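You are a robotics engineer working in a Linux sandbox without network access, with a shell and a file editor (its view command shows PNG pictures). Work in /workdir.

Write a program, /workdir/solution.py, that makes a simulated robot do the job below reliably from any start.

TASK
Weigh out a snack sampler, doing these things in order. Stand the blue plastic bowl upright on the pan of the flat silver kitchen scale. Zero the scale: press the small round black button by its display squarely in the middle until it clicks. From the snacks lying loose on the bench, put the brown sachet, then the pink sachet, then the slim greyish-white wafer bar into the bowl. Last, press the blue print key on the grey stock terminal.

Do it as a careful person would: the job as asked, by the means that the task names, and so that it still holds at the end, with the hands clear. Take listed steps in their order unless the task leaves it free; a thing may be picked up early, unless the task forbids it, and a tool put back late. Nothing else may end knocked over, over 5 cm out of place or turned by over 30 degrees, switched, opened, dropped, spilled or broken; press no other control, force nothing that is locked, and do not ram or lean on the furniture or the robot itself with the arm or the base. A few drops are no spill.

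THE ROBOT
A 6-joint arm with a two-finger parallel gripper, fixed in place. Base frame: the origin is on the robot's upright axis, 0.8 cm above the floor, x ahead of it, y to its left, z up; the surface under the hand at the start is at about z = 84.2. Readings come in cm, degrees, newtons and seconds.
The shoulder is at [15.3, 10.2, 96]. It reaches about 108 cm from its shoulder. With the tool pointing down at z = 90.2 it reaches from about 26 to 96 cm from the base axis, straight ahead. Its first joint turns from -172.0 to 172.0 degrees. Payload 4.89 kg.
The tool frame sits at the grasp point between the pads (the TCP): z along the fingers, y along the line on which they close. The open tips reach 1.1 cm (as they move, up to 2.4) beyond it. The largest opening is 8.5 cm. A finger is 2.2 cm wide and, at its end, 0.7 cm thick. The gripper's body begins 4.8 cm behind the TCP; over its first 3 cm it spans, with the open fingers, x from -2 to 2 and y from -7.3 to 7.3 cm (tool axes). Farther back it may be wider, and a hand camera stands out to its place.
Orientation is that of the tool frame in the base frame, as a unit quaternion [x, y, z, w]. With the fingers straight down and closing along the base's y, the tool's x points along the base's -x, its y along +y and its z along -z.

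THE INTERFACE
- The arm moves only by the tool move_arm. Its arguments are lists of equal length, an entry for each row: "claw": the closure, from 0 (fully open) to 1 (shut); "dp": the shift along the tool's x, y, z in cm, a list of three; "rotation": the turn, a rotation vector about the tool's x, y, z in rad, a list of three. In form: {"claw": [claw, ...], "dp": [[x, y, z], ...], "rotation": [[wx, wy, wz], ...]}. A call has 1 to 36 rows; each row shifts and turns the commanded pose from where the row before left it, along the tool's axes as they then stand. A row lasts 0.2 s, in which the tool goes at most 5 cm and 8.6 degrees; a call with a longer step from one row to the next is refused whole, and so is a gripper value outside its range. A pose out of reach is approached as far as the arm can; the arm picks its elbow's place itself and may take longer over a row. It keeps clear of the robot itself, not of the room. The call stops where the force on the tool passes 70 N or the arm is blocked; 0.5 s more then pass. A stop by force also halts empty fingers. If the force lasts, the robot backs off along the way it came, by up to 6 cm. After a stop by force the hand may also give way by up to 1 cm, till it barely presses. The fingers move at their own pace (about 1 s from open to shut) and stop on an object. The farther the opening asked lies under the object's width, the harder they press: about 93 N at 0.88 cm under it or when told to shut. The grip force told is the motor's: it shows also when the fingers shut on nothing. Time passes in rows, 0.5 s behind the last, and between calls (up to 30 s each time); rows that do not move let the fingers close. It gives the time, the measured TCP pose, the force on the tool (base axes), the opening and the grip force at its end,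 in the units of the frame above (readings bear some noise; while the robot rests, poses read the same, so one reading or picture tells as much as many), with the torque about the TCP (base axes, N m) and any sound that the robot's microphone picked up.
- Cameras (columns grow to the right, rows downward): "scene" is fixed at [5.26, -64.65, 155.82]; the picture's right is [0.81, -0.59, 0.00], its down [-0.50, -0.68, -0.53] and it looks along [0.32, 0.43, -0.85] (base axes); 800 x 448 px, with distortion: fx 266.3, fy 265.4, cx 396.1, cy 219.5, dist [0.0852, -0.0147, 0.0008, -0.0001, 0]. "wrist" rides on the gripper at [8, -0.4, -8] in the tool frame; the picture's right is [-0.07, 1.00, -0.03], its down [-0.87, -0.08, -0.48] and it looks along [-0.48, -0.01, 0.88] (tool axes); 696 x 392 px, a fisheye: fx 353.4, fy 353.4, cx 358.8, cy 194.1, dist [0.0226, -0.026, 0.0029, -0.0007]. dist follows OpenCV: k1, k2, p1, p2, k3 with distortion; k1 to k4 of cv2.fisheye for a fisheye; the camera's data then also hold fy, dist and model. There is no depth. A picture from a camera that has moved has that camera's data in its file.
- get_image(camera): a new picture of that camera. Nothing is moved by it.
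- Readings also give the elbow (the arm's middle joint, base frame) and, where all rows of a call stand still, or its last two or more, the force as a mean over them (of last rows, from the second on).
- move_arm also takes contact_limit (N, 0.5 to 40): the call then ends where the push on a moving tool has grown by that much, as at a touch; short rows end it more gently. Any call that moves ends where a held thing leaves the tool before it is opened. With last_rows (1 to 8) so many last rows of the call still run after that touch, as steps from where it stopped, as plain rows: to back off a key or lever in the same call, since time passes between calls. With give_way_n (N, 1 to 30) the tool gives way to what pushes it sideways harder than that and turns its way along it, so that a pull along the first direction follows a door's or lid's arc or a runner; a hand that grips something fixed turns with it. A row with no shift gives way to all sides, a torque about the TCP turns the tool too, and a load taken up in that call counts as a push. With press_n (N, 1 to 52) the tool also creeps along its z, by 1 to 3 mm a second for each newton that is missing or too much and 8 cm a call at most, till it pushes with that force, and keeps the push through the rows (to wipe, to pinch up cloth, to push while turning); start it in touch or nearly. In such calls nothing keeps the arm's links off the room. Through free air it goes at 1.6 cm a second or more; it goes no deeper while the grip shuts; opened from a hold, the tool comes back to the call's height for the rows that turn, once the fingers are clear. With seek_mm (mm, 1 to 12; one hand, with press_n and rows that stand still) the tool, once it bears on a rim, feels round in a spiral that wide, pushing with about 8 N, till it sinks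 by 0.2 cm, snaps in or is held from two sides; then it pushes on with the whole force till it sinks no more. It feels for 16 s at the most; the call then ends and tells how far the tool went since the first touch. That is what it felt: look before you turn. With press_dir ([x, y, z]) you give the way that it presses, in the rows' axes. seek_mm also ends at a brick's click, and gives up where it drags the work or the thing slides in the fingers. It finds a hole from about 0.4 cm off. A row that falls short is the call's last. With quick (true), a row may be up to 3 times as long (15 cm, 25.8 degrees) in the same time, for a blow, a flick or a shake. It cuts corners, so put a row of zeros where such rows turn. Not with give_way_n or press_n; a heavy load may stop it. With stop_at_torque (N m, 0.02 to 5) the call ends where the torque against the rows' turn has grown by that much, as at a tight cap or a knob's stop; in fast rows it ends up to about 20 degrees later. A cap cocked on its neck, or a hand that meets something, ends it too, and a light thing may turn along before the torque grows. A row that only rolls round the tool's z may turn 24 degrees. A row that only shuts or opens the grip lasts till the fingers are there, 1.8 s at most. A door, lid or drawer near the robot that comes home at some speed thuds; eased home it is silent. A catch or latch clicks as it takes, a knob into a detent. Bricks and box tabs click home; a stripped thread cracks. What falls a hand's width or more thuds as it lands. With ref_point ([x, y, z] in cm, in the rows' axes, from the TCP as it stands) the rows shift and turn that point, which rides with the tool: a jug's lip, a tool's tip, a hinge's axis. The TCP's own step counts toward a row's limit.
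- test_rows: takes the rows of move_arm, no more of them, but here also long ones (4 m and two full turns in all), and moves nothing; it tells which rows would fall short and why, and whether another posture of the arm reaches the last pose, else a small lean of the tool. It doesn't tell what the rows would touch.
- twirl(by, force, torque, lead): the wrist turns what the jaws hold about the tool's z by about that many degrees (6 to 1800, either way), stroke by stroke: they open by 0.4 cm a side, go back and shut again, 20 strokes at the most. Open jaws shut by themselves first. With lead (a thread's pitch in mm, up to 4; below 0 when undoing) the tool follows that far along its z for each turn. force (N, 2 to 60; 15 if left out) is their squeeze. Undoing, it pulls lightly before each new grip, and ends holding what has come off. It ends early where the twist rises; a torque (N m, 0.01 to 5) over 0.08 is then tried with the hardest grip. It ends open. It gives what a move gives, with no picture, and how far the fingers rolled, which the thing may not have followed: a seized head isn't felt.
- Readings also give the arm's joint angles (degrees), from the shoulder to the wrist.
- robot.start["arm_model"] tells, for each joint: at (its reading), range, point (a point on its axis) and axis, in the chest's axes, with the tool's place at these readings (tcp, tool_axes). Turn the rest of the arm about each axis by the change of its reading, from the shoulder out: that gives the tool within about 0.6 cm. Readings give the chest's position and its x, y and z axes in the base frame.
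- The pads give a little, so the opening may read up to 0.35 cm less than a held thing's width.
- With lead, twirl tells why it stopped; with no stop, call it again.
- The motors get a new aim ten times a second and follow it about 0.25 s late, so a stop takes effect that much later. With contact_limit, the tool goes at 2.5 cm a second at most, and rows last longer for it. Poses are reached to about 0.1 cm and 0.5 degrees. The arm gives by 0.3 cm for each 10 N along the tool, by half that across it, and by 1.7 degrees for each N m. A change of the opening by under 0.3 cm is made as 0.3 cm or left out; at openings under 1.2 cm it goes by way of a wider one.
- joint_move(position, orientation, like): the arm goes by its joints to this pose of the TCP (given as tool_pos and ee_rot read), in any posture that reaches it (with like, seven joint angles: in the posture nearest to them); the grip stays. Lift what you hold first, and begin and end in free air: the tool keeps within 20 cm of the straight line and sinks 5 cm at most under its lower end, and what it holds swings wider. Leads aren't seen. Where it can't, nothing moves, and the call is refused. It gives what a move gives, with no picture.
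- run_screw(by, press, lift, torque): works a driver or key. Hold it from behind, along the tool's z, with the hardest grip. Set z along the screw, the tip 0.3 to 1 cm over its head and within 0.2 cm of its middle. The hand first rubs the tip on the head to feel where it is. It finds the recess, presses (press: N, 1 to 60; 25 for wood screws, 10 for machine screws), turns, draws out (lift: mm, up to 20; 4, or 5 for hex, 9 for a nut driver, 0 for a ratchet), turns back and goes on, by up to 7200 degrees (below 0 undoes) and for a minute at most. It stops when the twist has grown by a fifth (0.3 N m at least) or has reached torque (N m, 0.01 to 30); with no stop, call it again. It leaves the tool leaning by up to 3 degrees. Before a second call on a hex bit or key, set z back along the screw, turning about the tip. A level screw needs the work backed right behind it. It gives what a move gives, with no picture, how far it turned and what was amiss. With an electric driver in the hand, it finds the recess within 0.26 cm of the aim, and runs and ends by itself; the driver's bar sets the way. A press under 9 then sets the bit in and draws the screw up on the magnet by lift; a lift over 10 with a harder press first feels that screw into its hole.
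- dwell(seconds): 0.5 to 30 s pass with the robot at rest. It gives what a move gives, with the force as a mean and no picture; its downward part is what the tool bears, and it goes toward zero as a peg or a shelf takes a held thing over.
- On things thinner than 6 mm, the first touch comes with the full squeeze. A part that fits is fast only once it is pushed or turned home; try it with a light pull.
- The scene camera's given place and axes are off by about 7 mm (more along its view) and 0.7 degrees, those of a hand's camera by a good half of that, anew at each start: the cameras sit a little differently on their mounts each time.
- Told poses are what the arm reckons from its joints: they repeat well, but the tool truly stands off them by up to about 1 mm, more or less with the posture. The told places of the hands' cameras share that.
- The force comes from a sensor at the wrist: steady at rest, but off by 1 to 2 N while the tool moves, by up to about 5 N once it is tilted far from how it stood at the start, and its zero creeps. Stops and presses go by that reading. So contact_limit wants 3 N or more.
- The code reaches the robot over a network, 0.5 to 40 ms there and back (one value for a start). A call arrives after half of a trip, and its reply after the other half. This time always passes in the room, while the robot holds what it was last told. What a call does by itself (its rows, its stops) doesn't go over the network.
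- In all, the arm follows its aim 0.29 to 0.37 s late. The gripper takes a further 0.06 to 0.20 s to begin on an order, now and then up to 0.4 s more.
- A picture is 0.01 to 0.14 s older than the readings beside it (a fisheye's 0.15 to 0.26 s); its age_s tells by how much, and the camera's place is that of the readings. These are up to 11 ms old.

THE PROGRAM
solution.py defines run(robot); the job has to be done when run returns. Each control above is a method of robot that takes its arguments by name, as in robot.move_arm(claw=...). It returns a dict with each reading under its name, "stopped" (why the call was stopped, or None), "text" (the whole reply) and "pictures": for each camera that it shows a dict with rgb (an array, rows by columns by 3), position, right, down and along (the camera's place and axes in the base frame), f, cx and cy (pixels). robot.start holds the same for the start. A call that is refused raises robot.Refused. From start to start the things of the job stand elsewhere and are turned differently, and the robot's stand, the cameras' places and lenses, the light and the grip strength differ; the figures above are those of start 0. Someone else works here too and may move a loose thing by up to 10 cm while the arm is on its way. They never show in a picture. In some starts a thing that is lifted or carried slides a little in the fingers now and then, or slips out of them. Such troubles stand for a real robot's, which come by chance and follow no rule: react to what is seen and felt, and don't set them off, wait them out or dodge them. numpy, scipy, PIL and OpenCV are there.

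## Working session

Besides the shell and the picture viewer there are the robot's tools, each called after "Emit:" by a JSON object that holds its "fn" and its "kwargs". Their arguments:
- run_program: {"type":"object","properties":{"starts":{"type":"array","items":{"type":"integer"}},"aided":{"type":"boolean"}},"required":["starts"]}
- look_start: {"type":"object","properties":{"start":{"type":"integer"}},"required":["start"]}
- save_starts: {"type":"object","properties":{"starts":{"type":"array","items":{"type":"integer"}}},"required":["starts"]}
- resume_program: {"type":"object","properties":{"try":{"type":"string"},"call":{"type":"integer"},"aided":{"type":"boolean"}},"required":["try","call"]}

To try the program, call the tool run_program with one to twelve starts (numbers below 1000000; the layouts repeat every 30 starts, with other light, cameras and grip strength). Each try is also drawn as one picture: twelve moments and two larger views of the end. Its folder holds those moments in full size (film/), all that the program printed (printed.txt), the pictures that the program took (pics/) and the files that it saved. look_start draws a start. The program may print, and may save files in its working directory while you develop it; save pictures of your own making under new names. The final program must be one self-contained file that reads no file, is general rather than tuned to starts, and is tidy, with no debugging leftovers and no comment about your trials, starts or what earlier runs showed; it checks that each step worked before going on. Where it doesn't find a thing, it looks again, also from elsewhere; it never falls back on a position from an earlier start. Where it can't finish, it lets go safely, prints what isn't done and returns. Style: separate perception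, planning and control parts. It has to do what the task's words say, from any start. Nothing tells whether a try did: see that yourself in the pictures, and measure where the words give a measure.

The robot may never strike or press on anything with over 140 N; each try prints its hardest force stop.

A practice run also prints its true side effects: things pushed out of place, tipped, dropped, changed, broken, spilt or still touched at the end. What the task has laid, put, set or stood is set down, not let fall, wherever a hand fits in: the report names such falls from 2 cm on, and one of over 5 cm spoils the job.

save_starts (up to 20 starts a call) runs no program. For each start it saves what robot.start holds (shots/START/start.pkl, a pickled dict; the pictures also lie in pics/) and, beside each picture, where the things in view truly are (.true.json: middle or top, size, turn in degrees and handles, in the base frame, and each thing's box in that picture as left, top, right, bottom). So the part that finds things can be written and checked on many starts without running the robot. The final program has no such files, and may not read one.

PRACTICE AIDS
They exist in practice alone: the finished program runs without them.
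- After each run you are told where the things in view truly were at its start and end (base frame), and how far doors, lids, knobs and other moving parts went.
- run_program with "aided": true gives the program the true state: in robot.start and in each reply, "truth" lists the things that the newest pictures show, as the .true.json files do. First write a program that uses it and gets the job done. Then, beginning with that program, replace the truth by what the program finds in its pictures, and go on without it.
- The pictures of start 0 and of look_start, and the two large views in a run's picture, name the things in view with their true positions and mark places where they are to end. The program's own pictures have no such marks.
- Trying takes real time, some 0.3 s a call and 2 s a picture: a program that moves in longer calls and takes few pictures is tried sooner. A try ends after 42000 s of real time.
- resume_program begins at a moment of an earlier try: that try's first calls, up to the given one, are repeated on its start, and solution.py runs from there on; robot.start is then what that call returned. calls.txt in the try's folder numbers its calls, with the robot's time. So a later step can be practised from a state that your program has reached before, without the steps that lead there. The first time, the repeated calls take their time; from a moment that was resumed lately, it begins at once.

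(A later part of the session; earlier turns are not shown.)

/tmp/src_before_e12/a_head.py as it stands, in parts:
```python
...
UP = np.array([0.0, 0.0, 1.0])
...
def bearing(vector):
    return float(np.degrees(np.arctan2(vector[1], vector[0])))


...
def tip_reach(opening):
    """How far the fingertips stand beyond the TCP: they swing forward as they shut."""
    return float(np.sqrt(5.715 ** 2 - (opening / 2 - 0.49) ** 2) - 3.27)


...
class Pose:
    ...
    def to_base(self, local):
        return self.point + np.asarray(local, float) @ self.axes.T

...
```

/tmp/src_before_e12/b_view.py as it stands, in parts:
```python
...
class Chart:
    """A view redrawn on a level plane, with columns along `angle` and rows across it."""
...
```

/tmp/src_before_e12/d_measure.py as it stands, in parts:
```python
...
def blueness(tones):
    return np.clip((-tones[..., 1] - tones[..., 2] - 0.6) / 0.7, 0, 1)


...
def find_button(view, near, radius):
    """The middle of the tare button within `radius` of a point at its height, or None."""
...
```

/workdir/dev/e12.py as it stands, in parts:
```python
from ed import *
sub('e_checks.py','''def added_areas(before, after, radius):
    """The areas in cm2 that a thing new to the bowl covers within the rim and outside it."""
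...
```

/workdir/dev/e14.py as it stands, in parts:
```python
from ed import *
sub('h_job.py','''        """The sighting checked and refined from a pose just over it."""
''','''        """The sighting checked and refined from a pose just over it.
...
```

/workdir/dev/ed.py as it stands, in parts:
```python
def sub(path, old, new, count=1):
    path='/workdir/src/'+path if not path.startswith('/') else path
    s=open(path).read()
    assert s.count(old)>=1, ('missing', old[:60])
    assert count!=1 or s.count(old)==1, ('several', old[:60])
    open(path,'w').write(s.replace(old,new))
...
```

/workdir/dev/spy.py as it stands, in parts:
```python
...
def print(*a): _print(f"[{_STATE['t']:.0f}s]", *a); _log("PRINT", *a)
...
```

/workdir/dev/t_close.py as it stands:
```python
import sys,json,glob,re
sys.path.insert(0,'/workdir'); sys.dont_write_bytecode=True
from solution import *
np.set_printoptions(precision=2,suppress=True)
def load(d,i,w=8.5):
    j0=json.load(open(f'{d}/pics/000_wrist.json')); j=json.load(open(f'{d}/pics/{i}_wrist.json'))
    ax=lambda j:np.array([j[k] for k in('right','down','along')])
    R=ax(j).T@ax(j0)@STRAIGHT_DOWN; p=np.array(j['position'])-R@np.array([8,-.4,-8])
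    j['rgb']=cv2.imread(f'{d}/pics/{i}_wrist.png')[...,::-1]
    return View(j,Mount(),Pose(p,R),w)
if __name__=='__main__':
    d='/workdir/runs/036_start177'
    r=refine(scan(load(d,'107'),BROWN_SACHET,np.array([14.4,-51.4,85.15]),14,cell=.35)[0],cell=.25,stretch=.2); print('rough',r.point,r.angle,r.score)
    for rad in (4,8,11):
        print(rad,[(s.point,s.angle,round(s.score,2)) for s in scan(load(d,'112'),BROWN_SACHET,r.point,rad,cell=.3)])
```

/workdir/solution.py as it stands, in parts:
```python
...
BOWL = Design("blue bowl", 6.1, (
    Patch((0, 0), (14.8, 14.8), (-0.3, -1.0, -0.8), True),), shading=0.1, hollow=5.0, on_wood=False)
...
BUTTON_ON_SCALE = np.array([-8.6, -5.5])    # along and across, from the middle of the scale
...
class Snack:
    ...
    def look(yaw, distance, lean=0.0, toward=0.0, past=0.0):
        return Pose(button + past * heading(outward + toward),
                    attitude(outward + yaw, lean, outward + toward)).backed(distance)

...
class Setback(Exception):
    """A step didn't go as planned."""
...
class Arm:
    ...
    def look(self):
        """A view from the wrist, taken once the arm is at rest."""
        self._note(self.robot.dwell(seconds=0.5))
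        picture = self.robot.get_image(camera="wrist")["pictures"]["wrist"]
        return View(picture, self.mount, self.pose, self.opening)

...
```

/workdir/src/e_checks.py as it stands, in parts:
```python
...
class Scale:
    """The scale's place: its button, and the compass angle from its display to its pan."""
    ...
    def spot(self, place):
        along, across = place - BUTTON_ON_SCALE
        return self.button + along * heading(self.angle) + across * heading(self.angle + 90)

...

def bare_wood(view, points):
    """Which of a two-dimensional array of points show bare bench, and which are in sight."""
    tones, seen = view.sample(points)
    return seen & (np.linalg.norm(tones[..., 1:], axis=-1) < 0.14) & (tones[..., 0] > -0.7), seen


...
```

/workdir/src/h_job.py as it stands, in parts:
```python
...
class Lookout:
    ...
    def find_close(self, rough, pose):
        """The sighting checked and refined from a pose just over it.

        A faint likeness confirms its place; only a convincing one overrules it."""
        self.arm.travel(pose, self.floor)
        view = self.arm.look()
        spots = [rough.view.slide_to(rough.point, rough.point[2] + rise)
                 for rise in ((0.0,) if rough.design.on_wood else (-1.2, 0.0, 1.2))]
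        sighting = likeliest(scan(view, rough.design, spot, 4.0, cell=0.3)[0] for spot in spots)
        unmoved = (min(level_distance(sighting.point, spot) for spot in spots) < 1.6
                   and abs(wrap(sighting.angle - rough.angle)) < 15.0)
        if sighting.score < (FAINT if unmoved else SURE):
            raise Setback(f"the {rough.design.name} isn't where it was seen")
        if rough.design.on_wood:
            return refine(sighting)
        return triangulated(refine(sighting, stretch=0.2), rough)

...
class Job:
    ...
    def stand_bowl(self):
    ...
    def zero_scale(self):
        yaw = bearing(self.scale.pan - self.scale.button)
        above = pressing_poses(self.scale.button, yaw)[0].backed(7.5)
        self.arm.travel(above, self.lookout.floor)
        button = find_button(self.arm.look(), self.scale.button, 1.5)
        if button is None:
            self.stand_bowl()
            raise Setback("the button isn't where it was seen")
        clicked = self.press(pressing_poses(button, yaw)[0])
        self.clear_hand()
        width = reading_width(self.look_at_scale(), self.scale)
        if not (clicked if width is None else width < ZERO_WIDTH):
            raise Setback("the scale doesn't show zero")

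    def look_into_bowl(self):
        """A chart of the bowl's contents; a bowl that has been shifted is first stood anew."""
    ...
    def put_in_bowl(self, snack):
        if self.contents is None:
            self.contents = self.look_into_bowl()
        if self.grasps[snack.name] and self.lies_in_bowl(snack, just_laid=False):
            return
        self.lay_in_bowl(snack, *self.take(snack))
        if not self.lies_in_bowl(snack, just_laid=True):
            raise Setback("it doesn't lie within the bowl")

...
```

View /workdir/view/c.png

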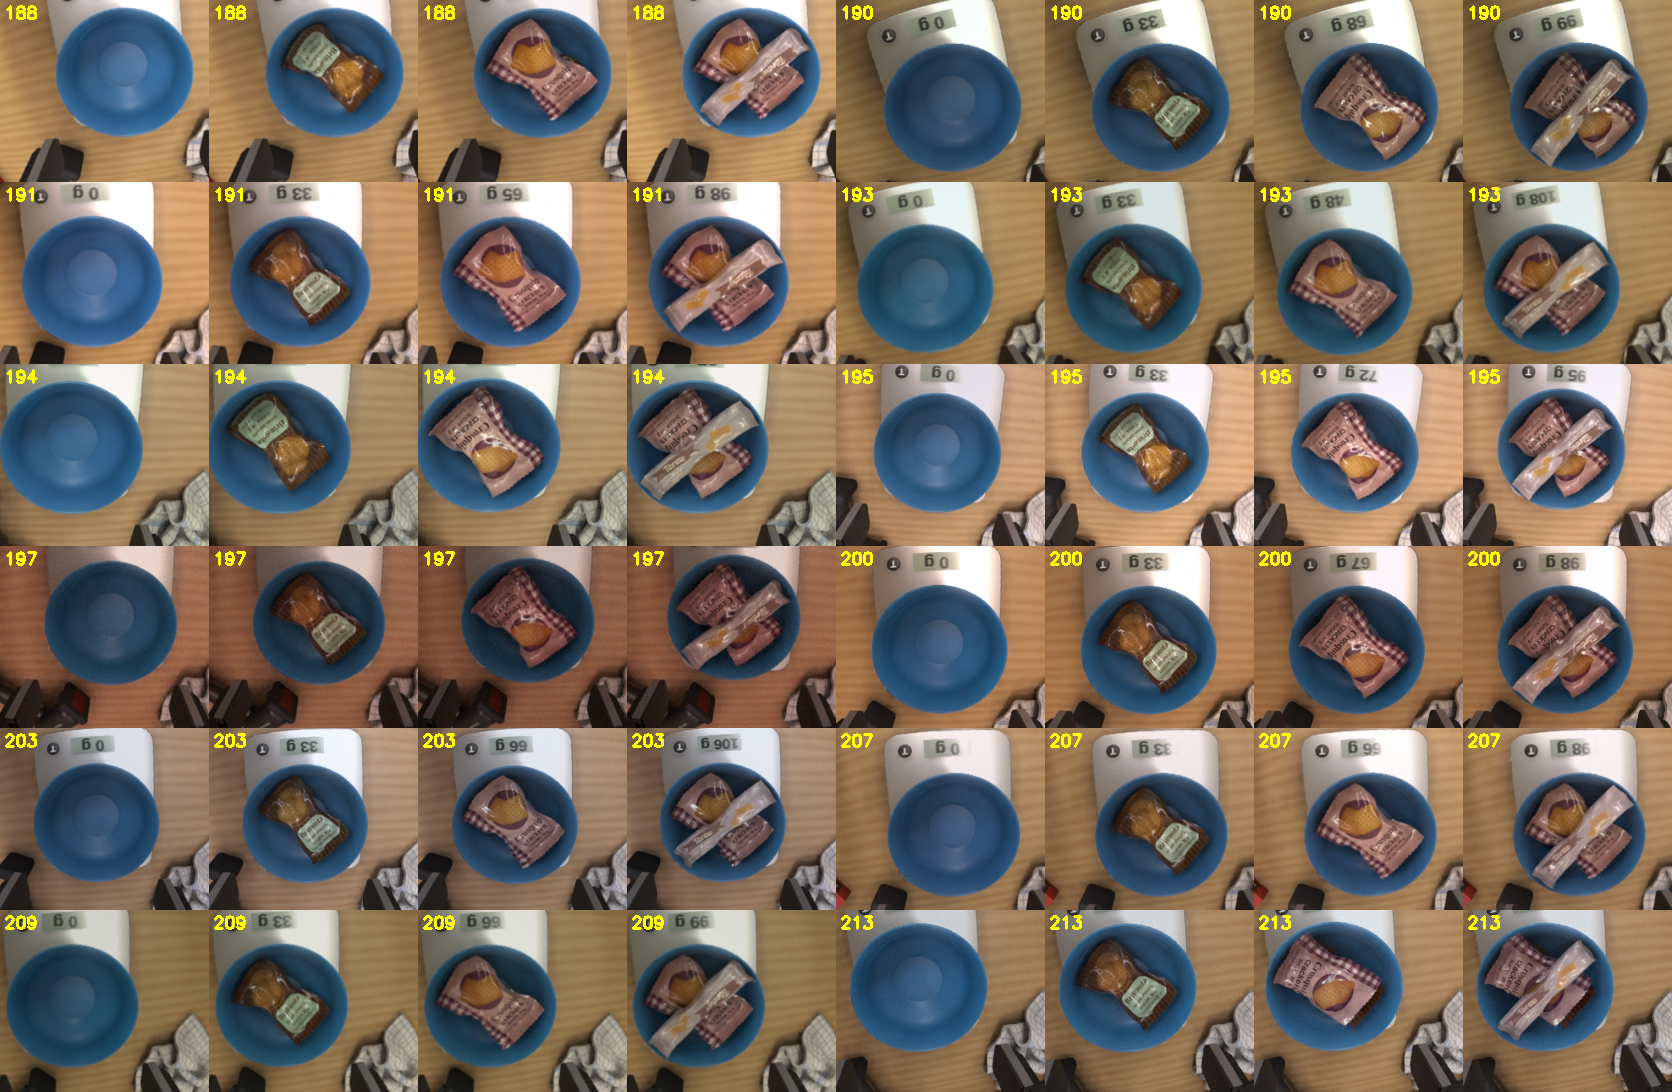

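View /workdir/view/b.png

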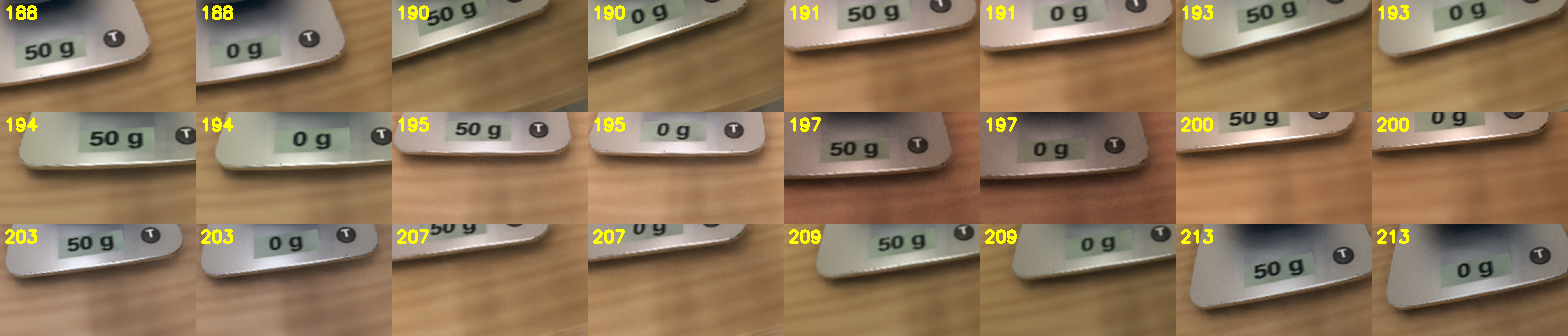

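View /workdir/view/a.png

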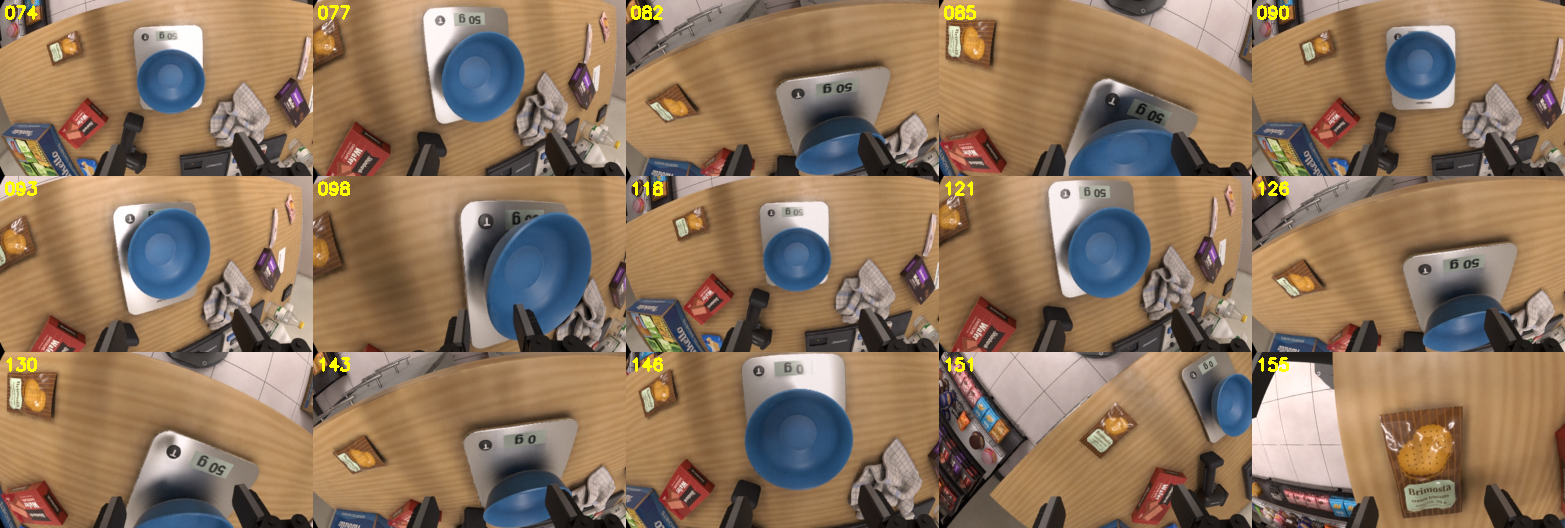

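```bash
cd /workdir/dev && cat > t_over.py <<'EOF'
from t_close import *
for d in sorted(sum((glob.glob(f'/workdir/runs/{a}_*') for a in sys.argv[1:]),[])):
    fs=sorted(glob.glob(d+'/pics/*_wrist.png')); P=[np.array(json.load(open(f[:-3]+'json'))['position']) for f in fs]
    k=[k for k in range(15,len(fs)) if np.linalg.norm(P[k]-P[-3])<1.5][0]
    for i in [fs[k-2][-13:-10]]+(['085'] if d.endswith('207') else []):
        v=load(d,i); b=v.tool.to_base((0,0,7.5+tip_reach(0))); f=find_button(v,b,2.0); b=b if f is None else f
        u=-v.tool.axes[:,0]; out=[]
        for x in (-1,0,1,2,3):
            c=Chart(v,b+5.9*UP+x*u,(0.5,3.0),0.2,bearing(u)); out.append(f"{blueness(c.tone).mean():.2f}({c.seen.mean():.1f})")
        print(d[-3:],i,f is not None,*out)
EOF
python t_over.py 035 036 038
```

```text
158 085 True 0.00(1.0) 0.08(1.0) 0.20(1.0) 0.24(1.0) 0.53(1.0)
162 085 True 0.00(1.0) 0.02(1.0) 0.14(1.0) 0.22(1.0) 0.35(1.0)
166 100 True 0.00(1.0) 0.02(1.0) 0.09(1.0) 0.11(1.0) 0.37(1.0)
168 085 True 0.00(1.0) 0.03(1.0) 0.17(1.0) 0.22(1.0) 0.31(1.0)
169 100 True 0.00(1.0) 0.05(1.0) 0.19(1.0) 0.24(1.0) 0.49(1.0)
170 100 True 0.00(1.0) 0.04(1.0) 0.18(1.0) 0.20(1.0) 0.43(1.0)
171 085 True 0.00(1.0) 0.01(1.0) 0.15(1.0) 0.22(1.0) 0.25(1.0)
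172 085 True 0.00(1.0) 0.03(1.0) 0.17(1.0) 0.29(1.0) 0.43(1.0)
173 085 True 0.00(1.0) 0.02(1.0) 0.10(1.0) 0.09(1.0) 0.39(1.0)
174 085 True 0.00(1.0) 0.05(1.0) 0.18(1.0) 0.19(1.0) 0.47(1.0)
175 085 True 0.00(1.0) 0.04(1.0) 0.13(1.0) 0.18(1.0) 0.40(1.0)
176 085 True 0.03(1.0) 0.16(1.0) 0.31(1.0) 0.30(1.0) 0.64(1.0)
177 085 True 0.00(1.0) 0.01(1.0) 0.10(1.0) 0.14(1.0) 0.36(1.0)
178 085 True 0.00(1.0) 0.06(1.0) 0.18(1.0) 0.19(1.0) 0.49(1.0)
179 085 True 0.00(1.0) 0.06(1.0) 0.22(1.0) 0.26(1.0) 0.45(1.0)
180 085 True 0.00(1.0) 0.00(1.0) 0.09(1.0) 0.15(1.0) 0.23(1.0)
181 085 True 0.00(1.0) 0.02(1.0) 0.16(1.0) 0.25(1.0) 0.36(1.0)
182 085 True 0.00(1.0) 0.01(1.0) 0.14(1.0) 0.21(1.0) 0.34(1.0)
183 085 True 0.01(1.0) 0.09(1.0) 0.19(1.0) 0.25(1.0) 0.60(1.0)
184 085 True 0.02(1.0) 0.10(1.0) 0.27(1.0) 0.30(1.0) 0.61(1.0)
185 085 True 0.00(1.0) 0.00(1.0) 0.08(1.0) 0.09(1.0) 0.30(1.0)
186 085 True 0.00(1.0) 0.03(1.0) 0.16(1.0) 0.20(1.0) 0.48(1.0)
187 085 True 0.00(1.0) 0.00(1.0) 0.08(1.0) 0.11(1.0) 0.32(1.0)
189 086 True 0.00(1.0) 0.01(1.0) 0.12(1.0) 0.16(1.0) 0.31(1.0)
188 085 True 0.01(1.0) 0.09(1.0) 0.26(1.0) 0.29(1.0) 0.48(1.0)
190 085 True 0.01(1.0) 0.12(1.0) 0.24(1.0) 0.27(1.0) 0.58(1.0)
191 085 True 0.04(1.0) 0.13(1.0) 0.32(1.0) 0.33(1.0) 0.55(1.0)
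193 085 True 0.03(1.0) 0.06(1.0) 0.20(1.0) 0.31(1.0) 0.37(1.0)
194 101 True 0.00(1.0) 0.04(1.0) 0.14(1.0) 0.17(1.0) 0.57(1.0)
195 085 True 0.00(1.0) 0.04(1.0) 0.14(1.0) 0.19(1.0) 0.48(1.0)
197 085 True 0.00(1.0) 0.02(1.0) 0.14(1.0) 0.21(1.0) 0.41(1.0)
200 085 True 0.01(1.0) 0.03(1.0) 0.16(1.0) 0.32(1.0) 0.36(1.0)
203 085 True 0.00(1.0) 0.01(1.0) 0.08(1.0) 0.08(1.0) 0.33(1.0)
207 130 True 0.00(1.0) 0.05(1.0) 0.18(1.0) 0.23(1.0) 0.40(1.0)
207 085 False 0.13(1.0) 0.28(1.0) 0.57(1.0) 0.92(1.0) 1.00(1.0)
209 085 True 0.01(1.0) 0.10(1.0) 0.27(1.0) 0.32(1.0) 0.55(1.0)
213 085 True 0.00(1.0) 0.09(1.0) 0.22(1.0) 0.23(1.0) 0.51(1.0)
```

```bash
cd /workdir/dev && cp ../solution.py /tmp/solution_038.py && cat > e15.py <<'EOF'
from ed import *
sub('e_checks.py','''def bare_wood(view, points):''','''def bowl_crowds_button(view, scale):
    """Whether the bowl takes up the room that the hand needs over the button."""
    beside = scale.spot(BUTTON_ON_SCALE + (1.8, 0.0)) + BOWL.height * UP
    return blueness(Chart(view, beside, (0.5, 3.0), 0.2, scale.angle).tone).mean() > 0.75


def bare_wood(view, points):''')
sub('h_job.py','''        button = find_button(self.arm.look(), self.scale.button, 1.5)
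        if button is None:
            self.stand_bowl()
            raise Setback("the button isn't where it was seen")
''','''        view = self.arm.look()
        button = find_button(view, self.scale.button, 1.5)
        if button is None or bowl_crowds_button(view, self.scale):
            self.stand_bowl()
            raise Setback("the button wasn't seen to lie free")
''')
sub('h_job.py','''            raise Setback("the scale doesn't show zero")
''','''            raise Setback("the scale doesn't show zero")
        self.contents = self.look_into_bowl()
''')
sub('h_job.py','''        if self.contents is None:
            self.contents = self.look_into_bowl()
''','')
EOF
PYTHONPATH=. python e15.py && cd .. && ./build.sh && python /tmp/unused.py; awk 'length>100{print FILENAME": "FNR}' solution.py; grep -n "truth\|open(\|pickle\|_SHOTS\|DROP" solution.py; diff /tmp/solution_038.py solution.py; md5sum solution.py; cd dev; python - <<'EOF'
from t_close import *
for d,i in (('038_start207','085'),('038_start207','130'),('038_start191','085'),('035_start176','085')):
    v=load('/workdir/runs/'+d,i); b=v.tool.to_base((0,0,7.5+tip_reach(0)))
    print(d,i,bowl_crowds_button(v,Scale(b,bearing(-v.tool.axes[:,0]))))
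EOF
```

```text
1409 solution.py
unused run 1403
573a574,579
> def bowl_crowds_button(view, scale):
>     """Whether the bowl takes up the room that the hand needs over the button."""
>     beside = scale.spot(BUTTON_ON_SCALE + (1.8, 0.0)) + BOWL.height * UP
>     return blueness(Chart(view, beside, (0.5, 3.0), 0.2, scale.angle).tone).mean() > 0.75
> 
> 
1277,1278c1283,1285
<         button = find_button(self.arm.look(), self.scale.button, 1.5)
<         if button is None:
---
>         view = self.arm.look()
>         button = find_button(view, self.scale.button, 1.5)
>         if button is None or bowl_crowds_button(view, self.scale):
1280c1287
<             raise Setback("the button isn't where it was seen")
---
>             raise Setback("the button wasn't seen to lie free")
1285a1293
>         self.contents = self.look_into_bowl()
1316,1317d1323
<         if self.contents is None:
<             self.contents = self.look_into_bowl()
2251c403b6d071effa18987fe3f5e3a5  solution.py
038_start207 085 True
038_start207 130 False
038_start191 085 False
035_start176 085 False
```

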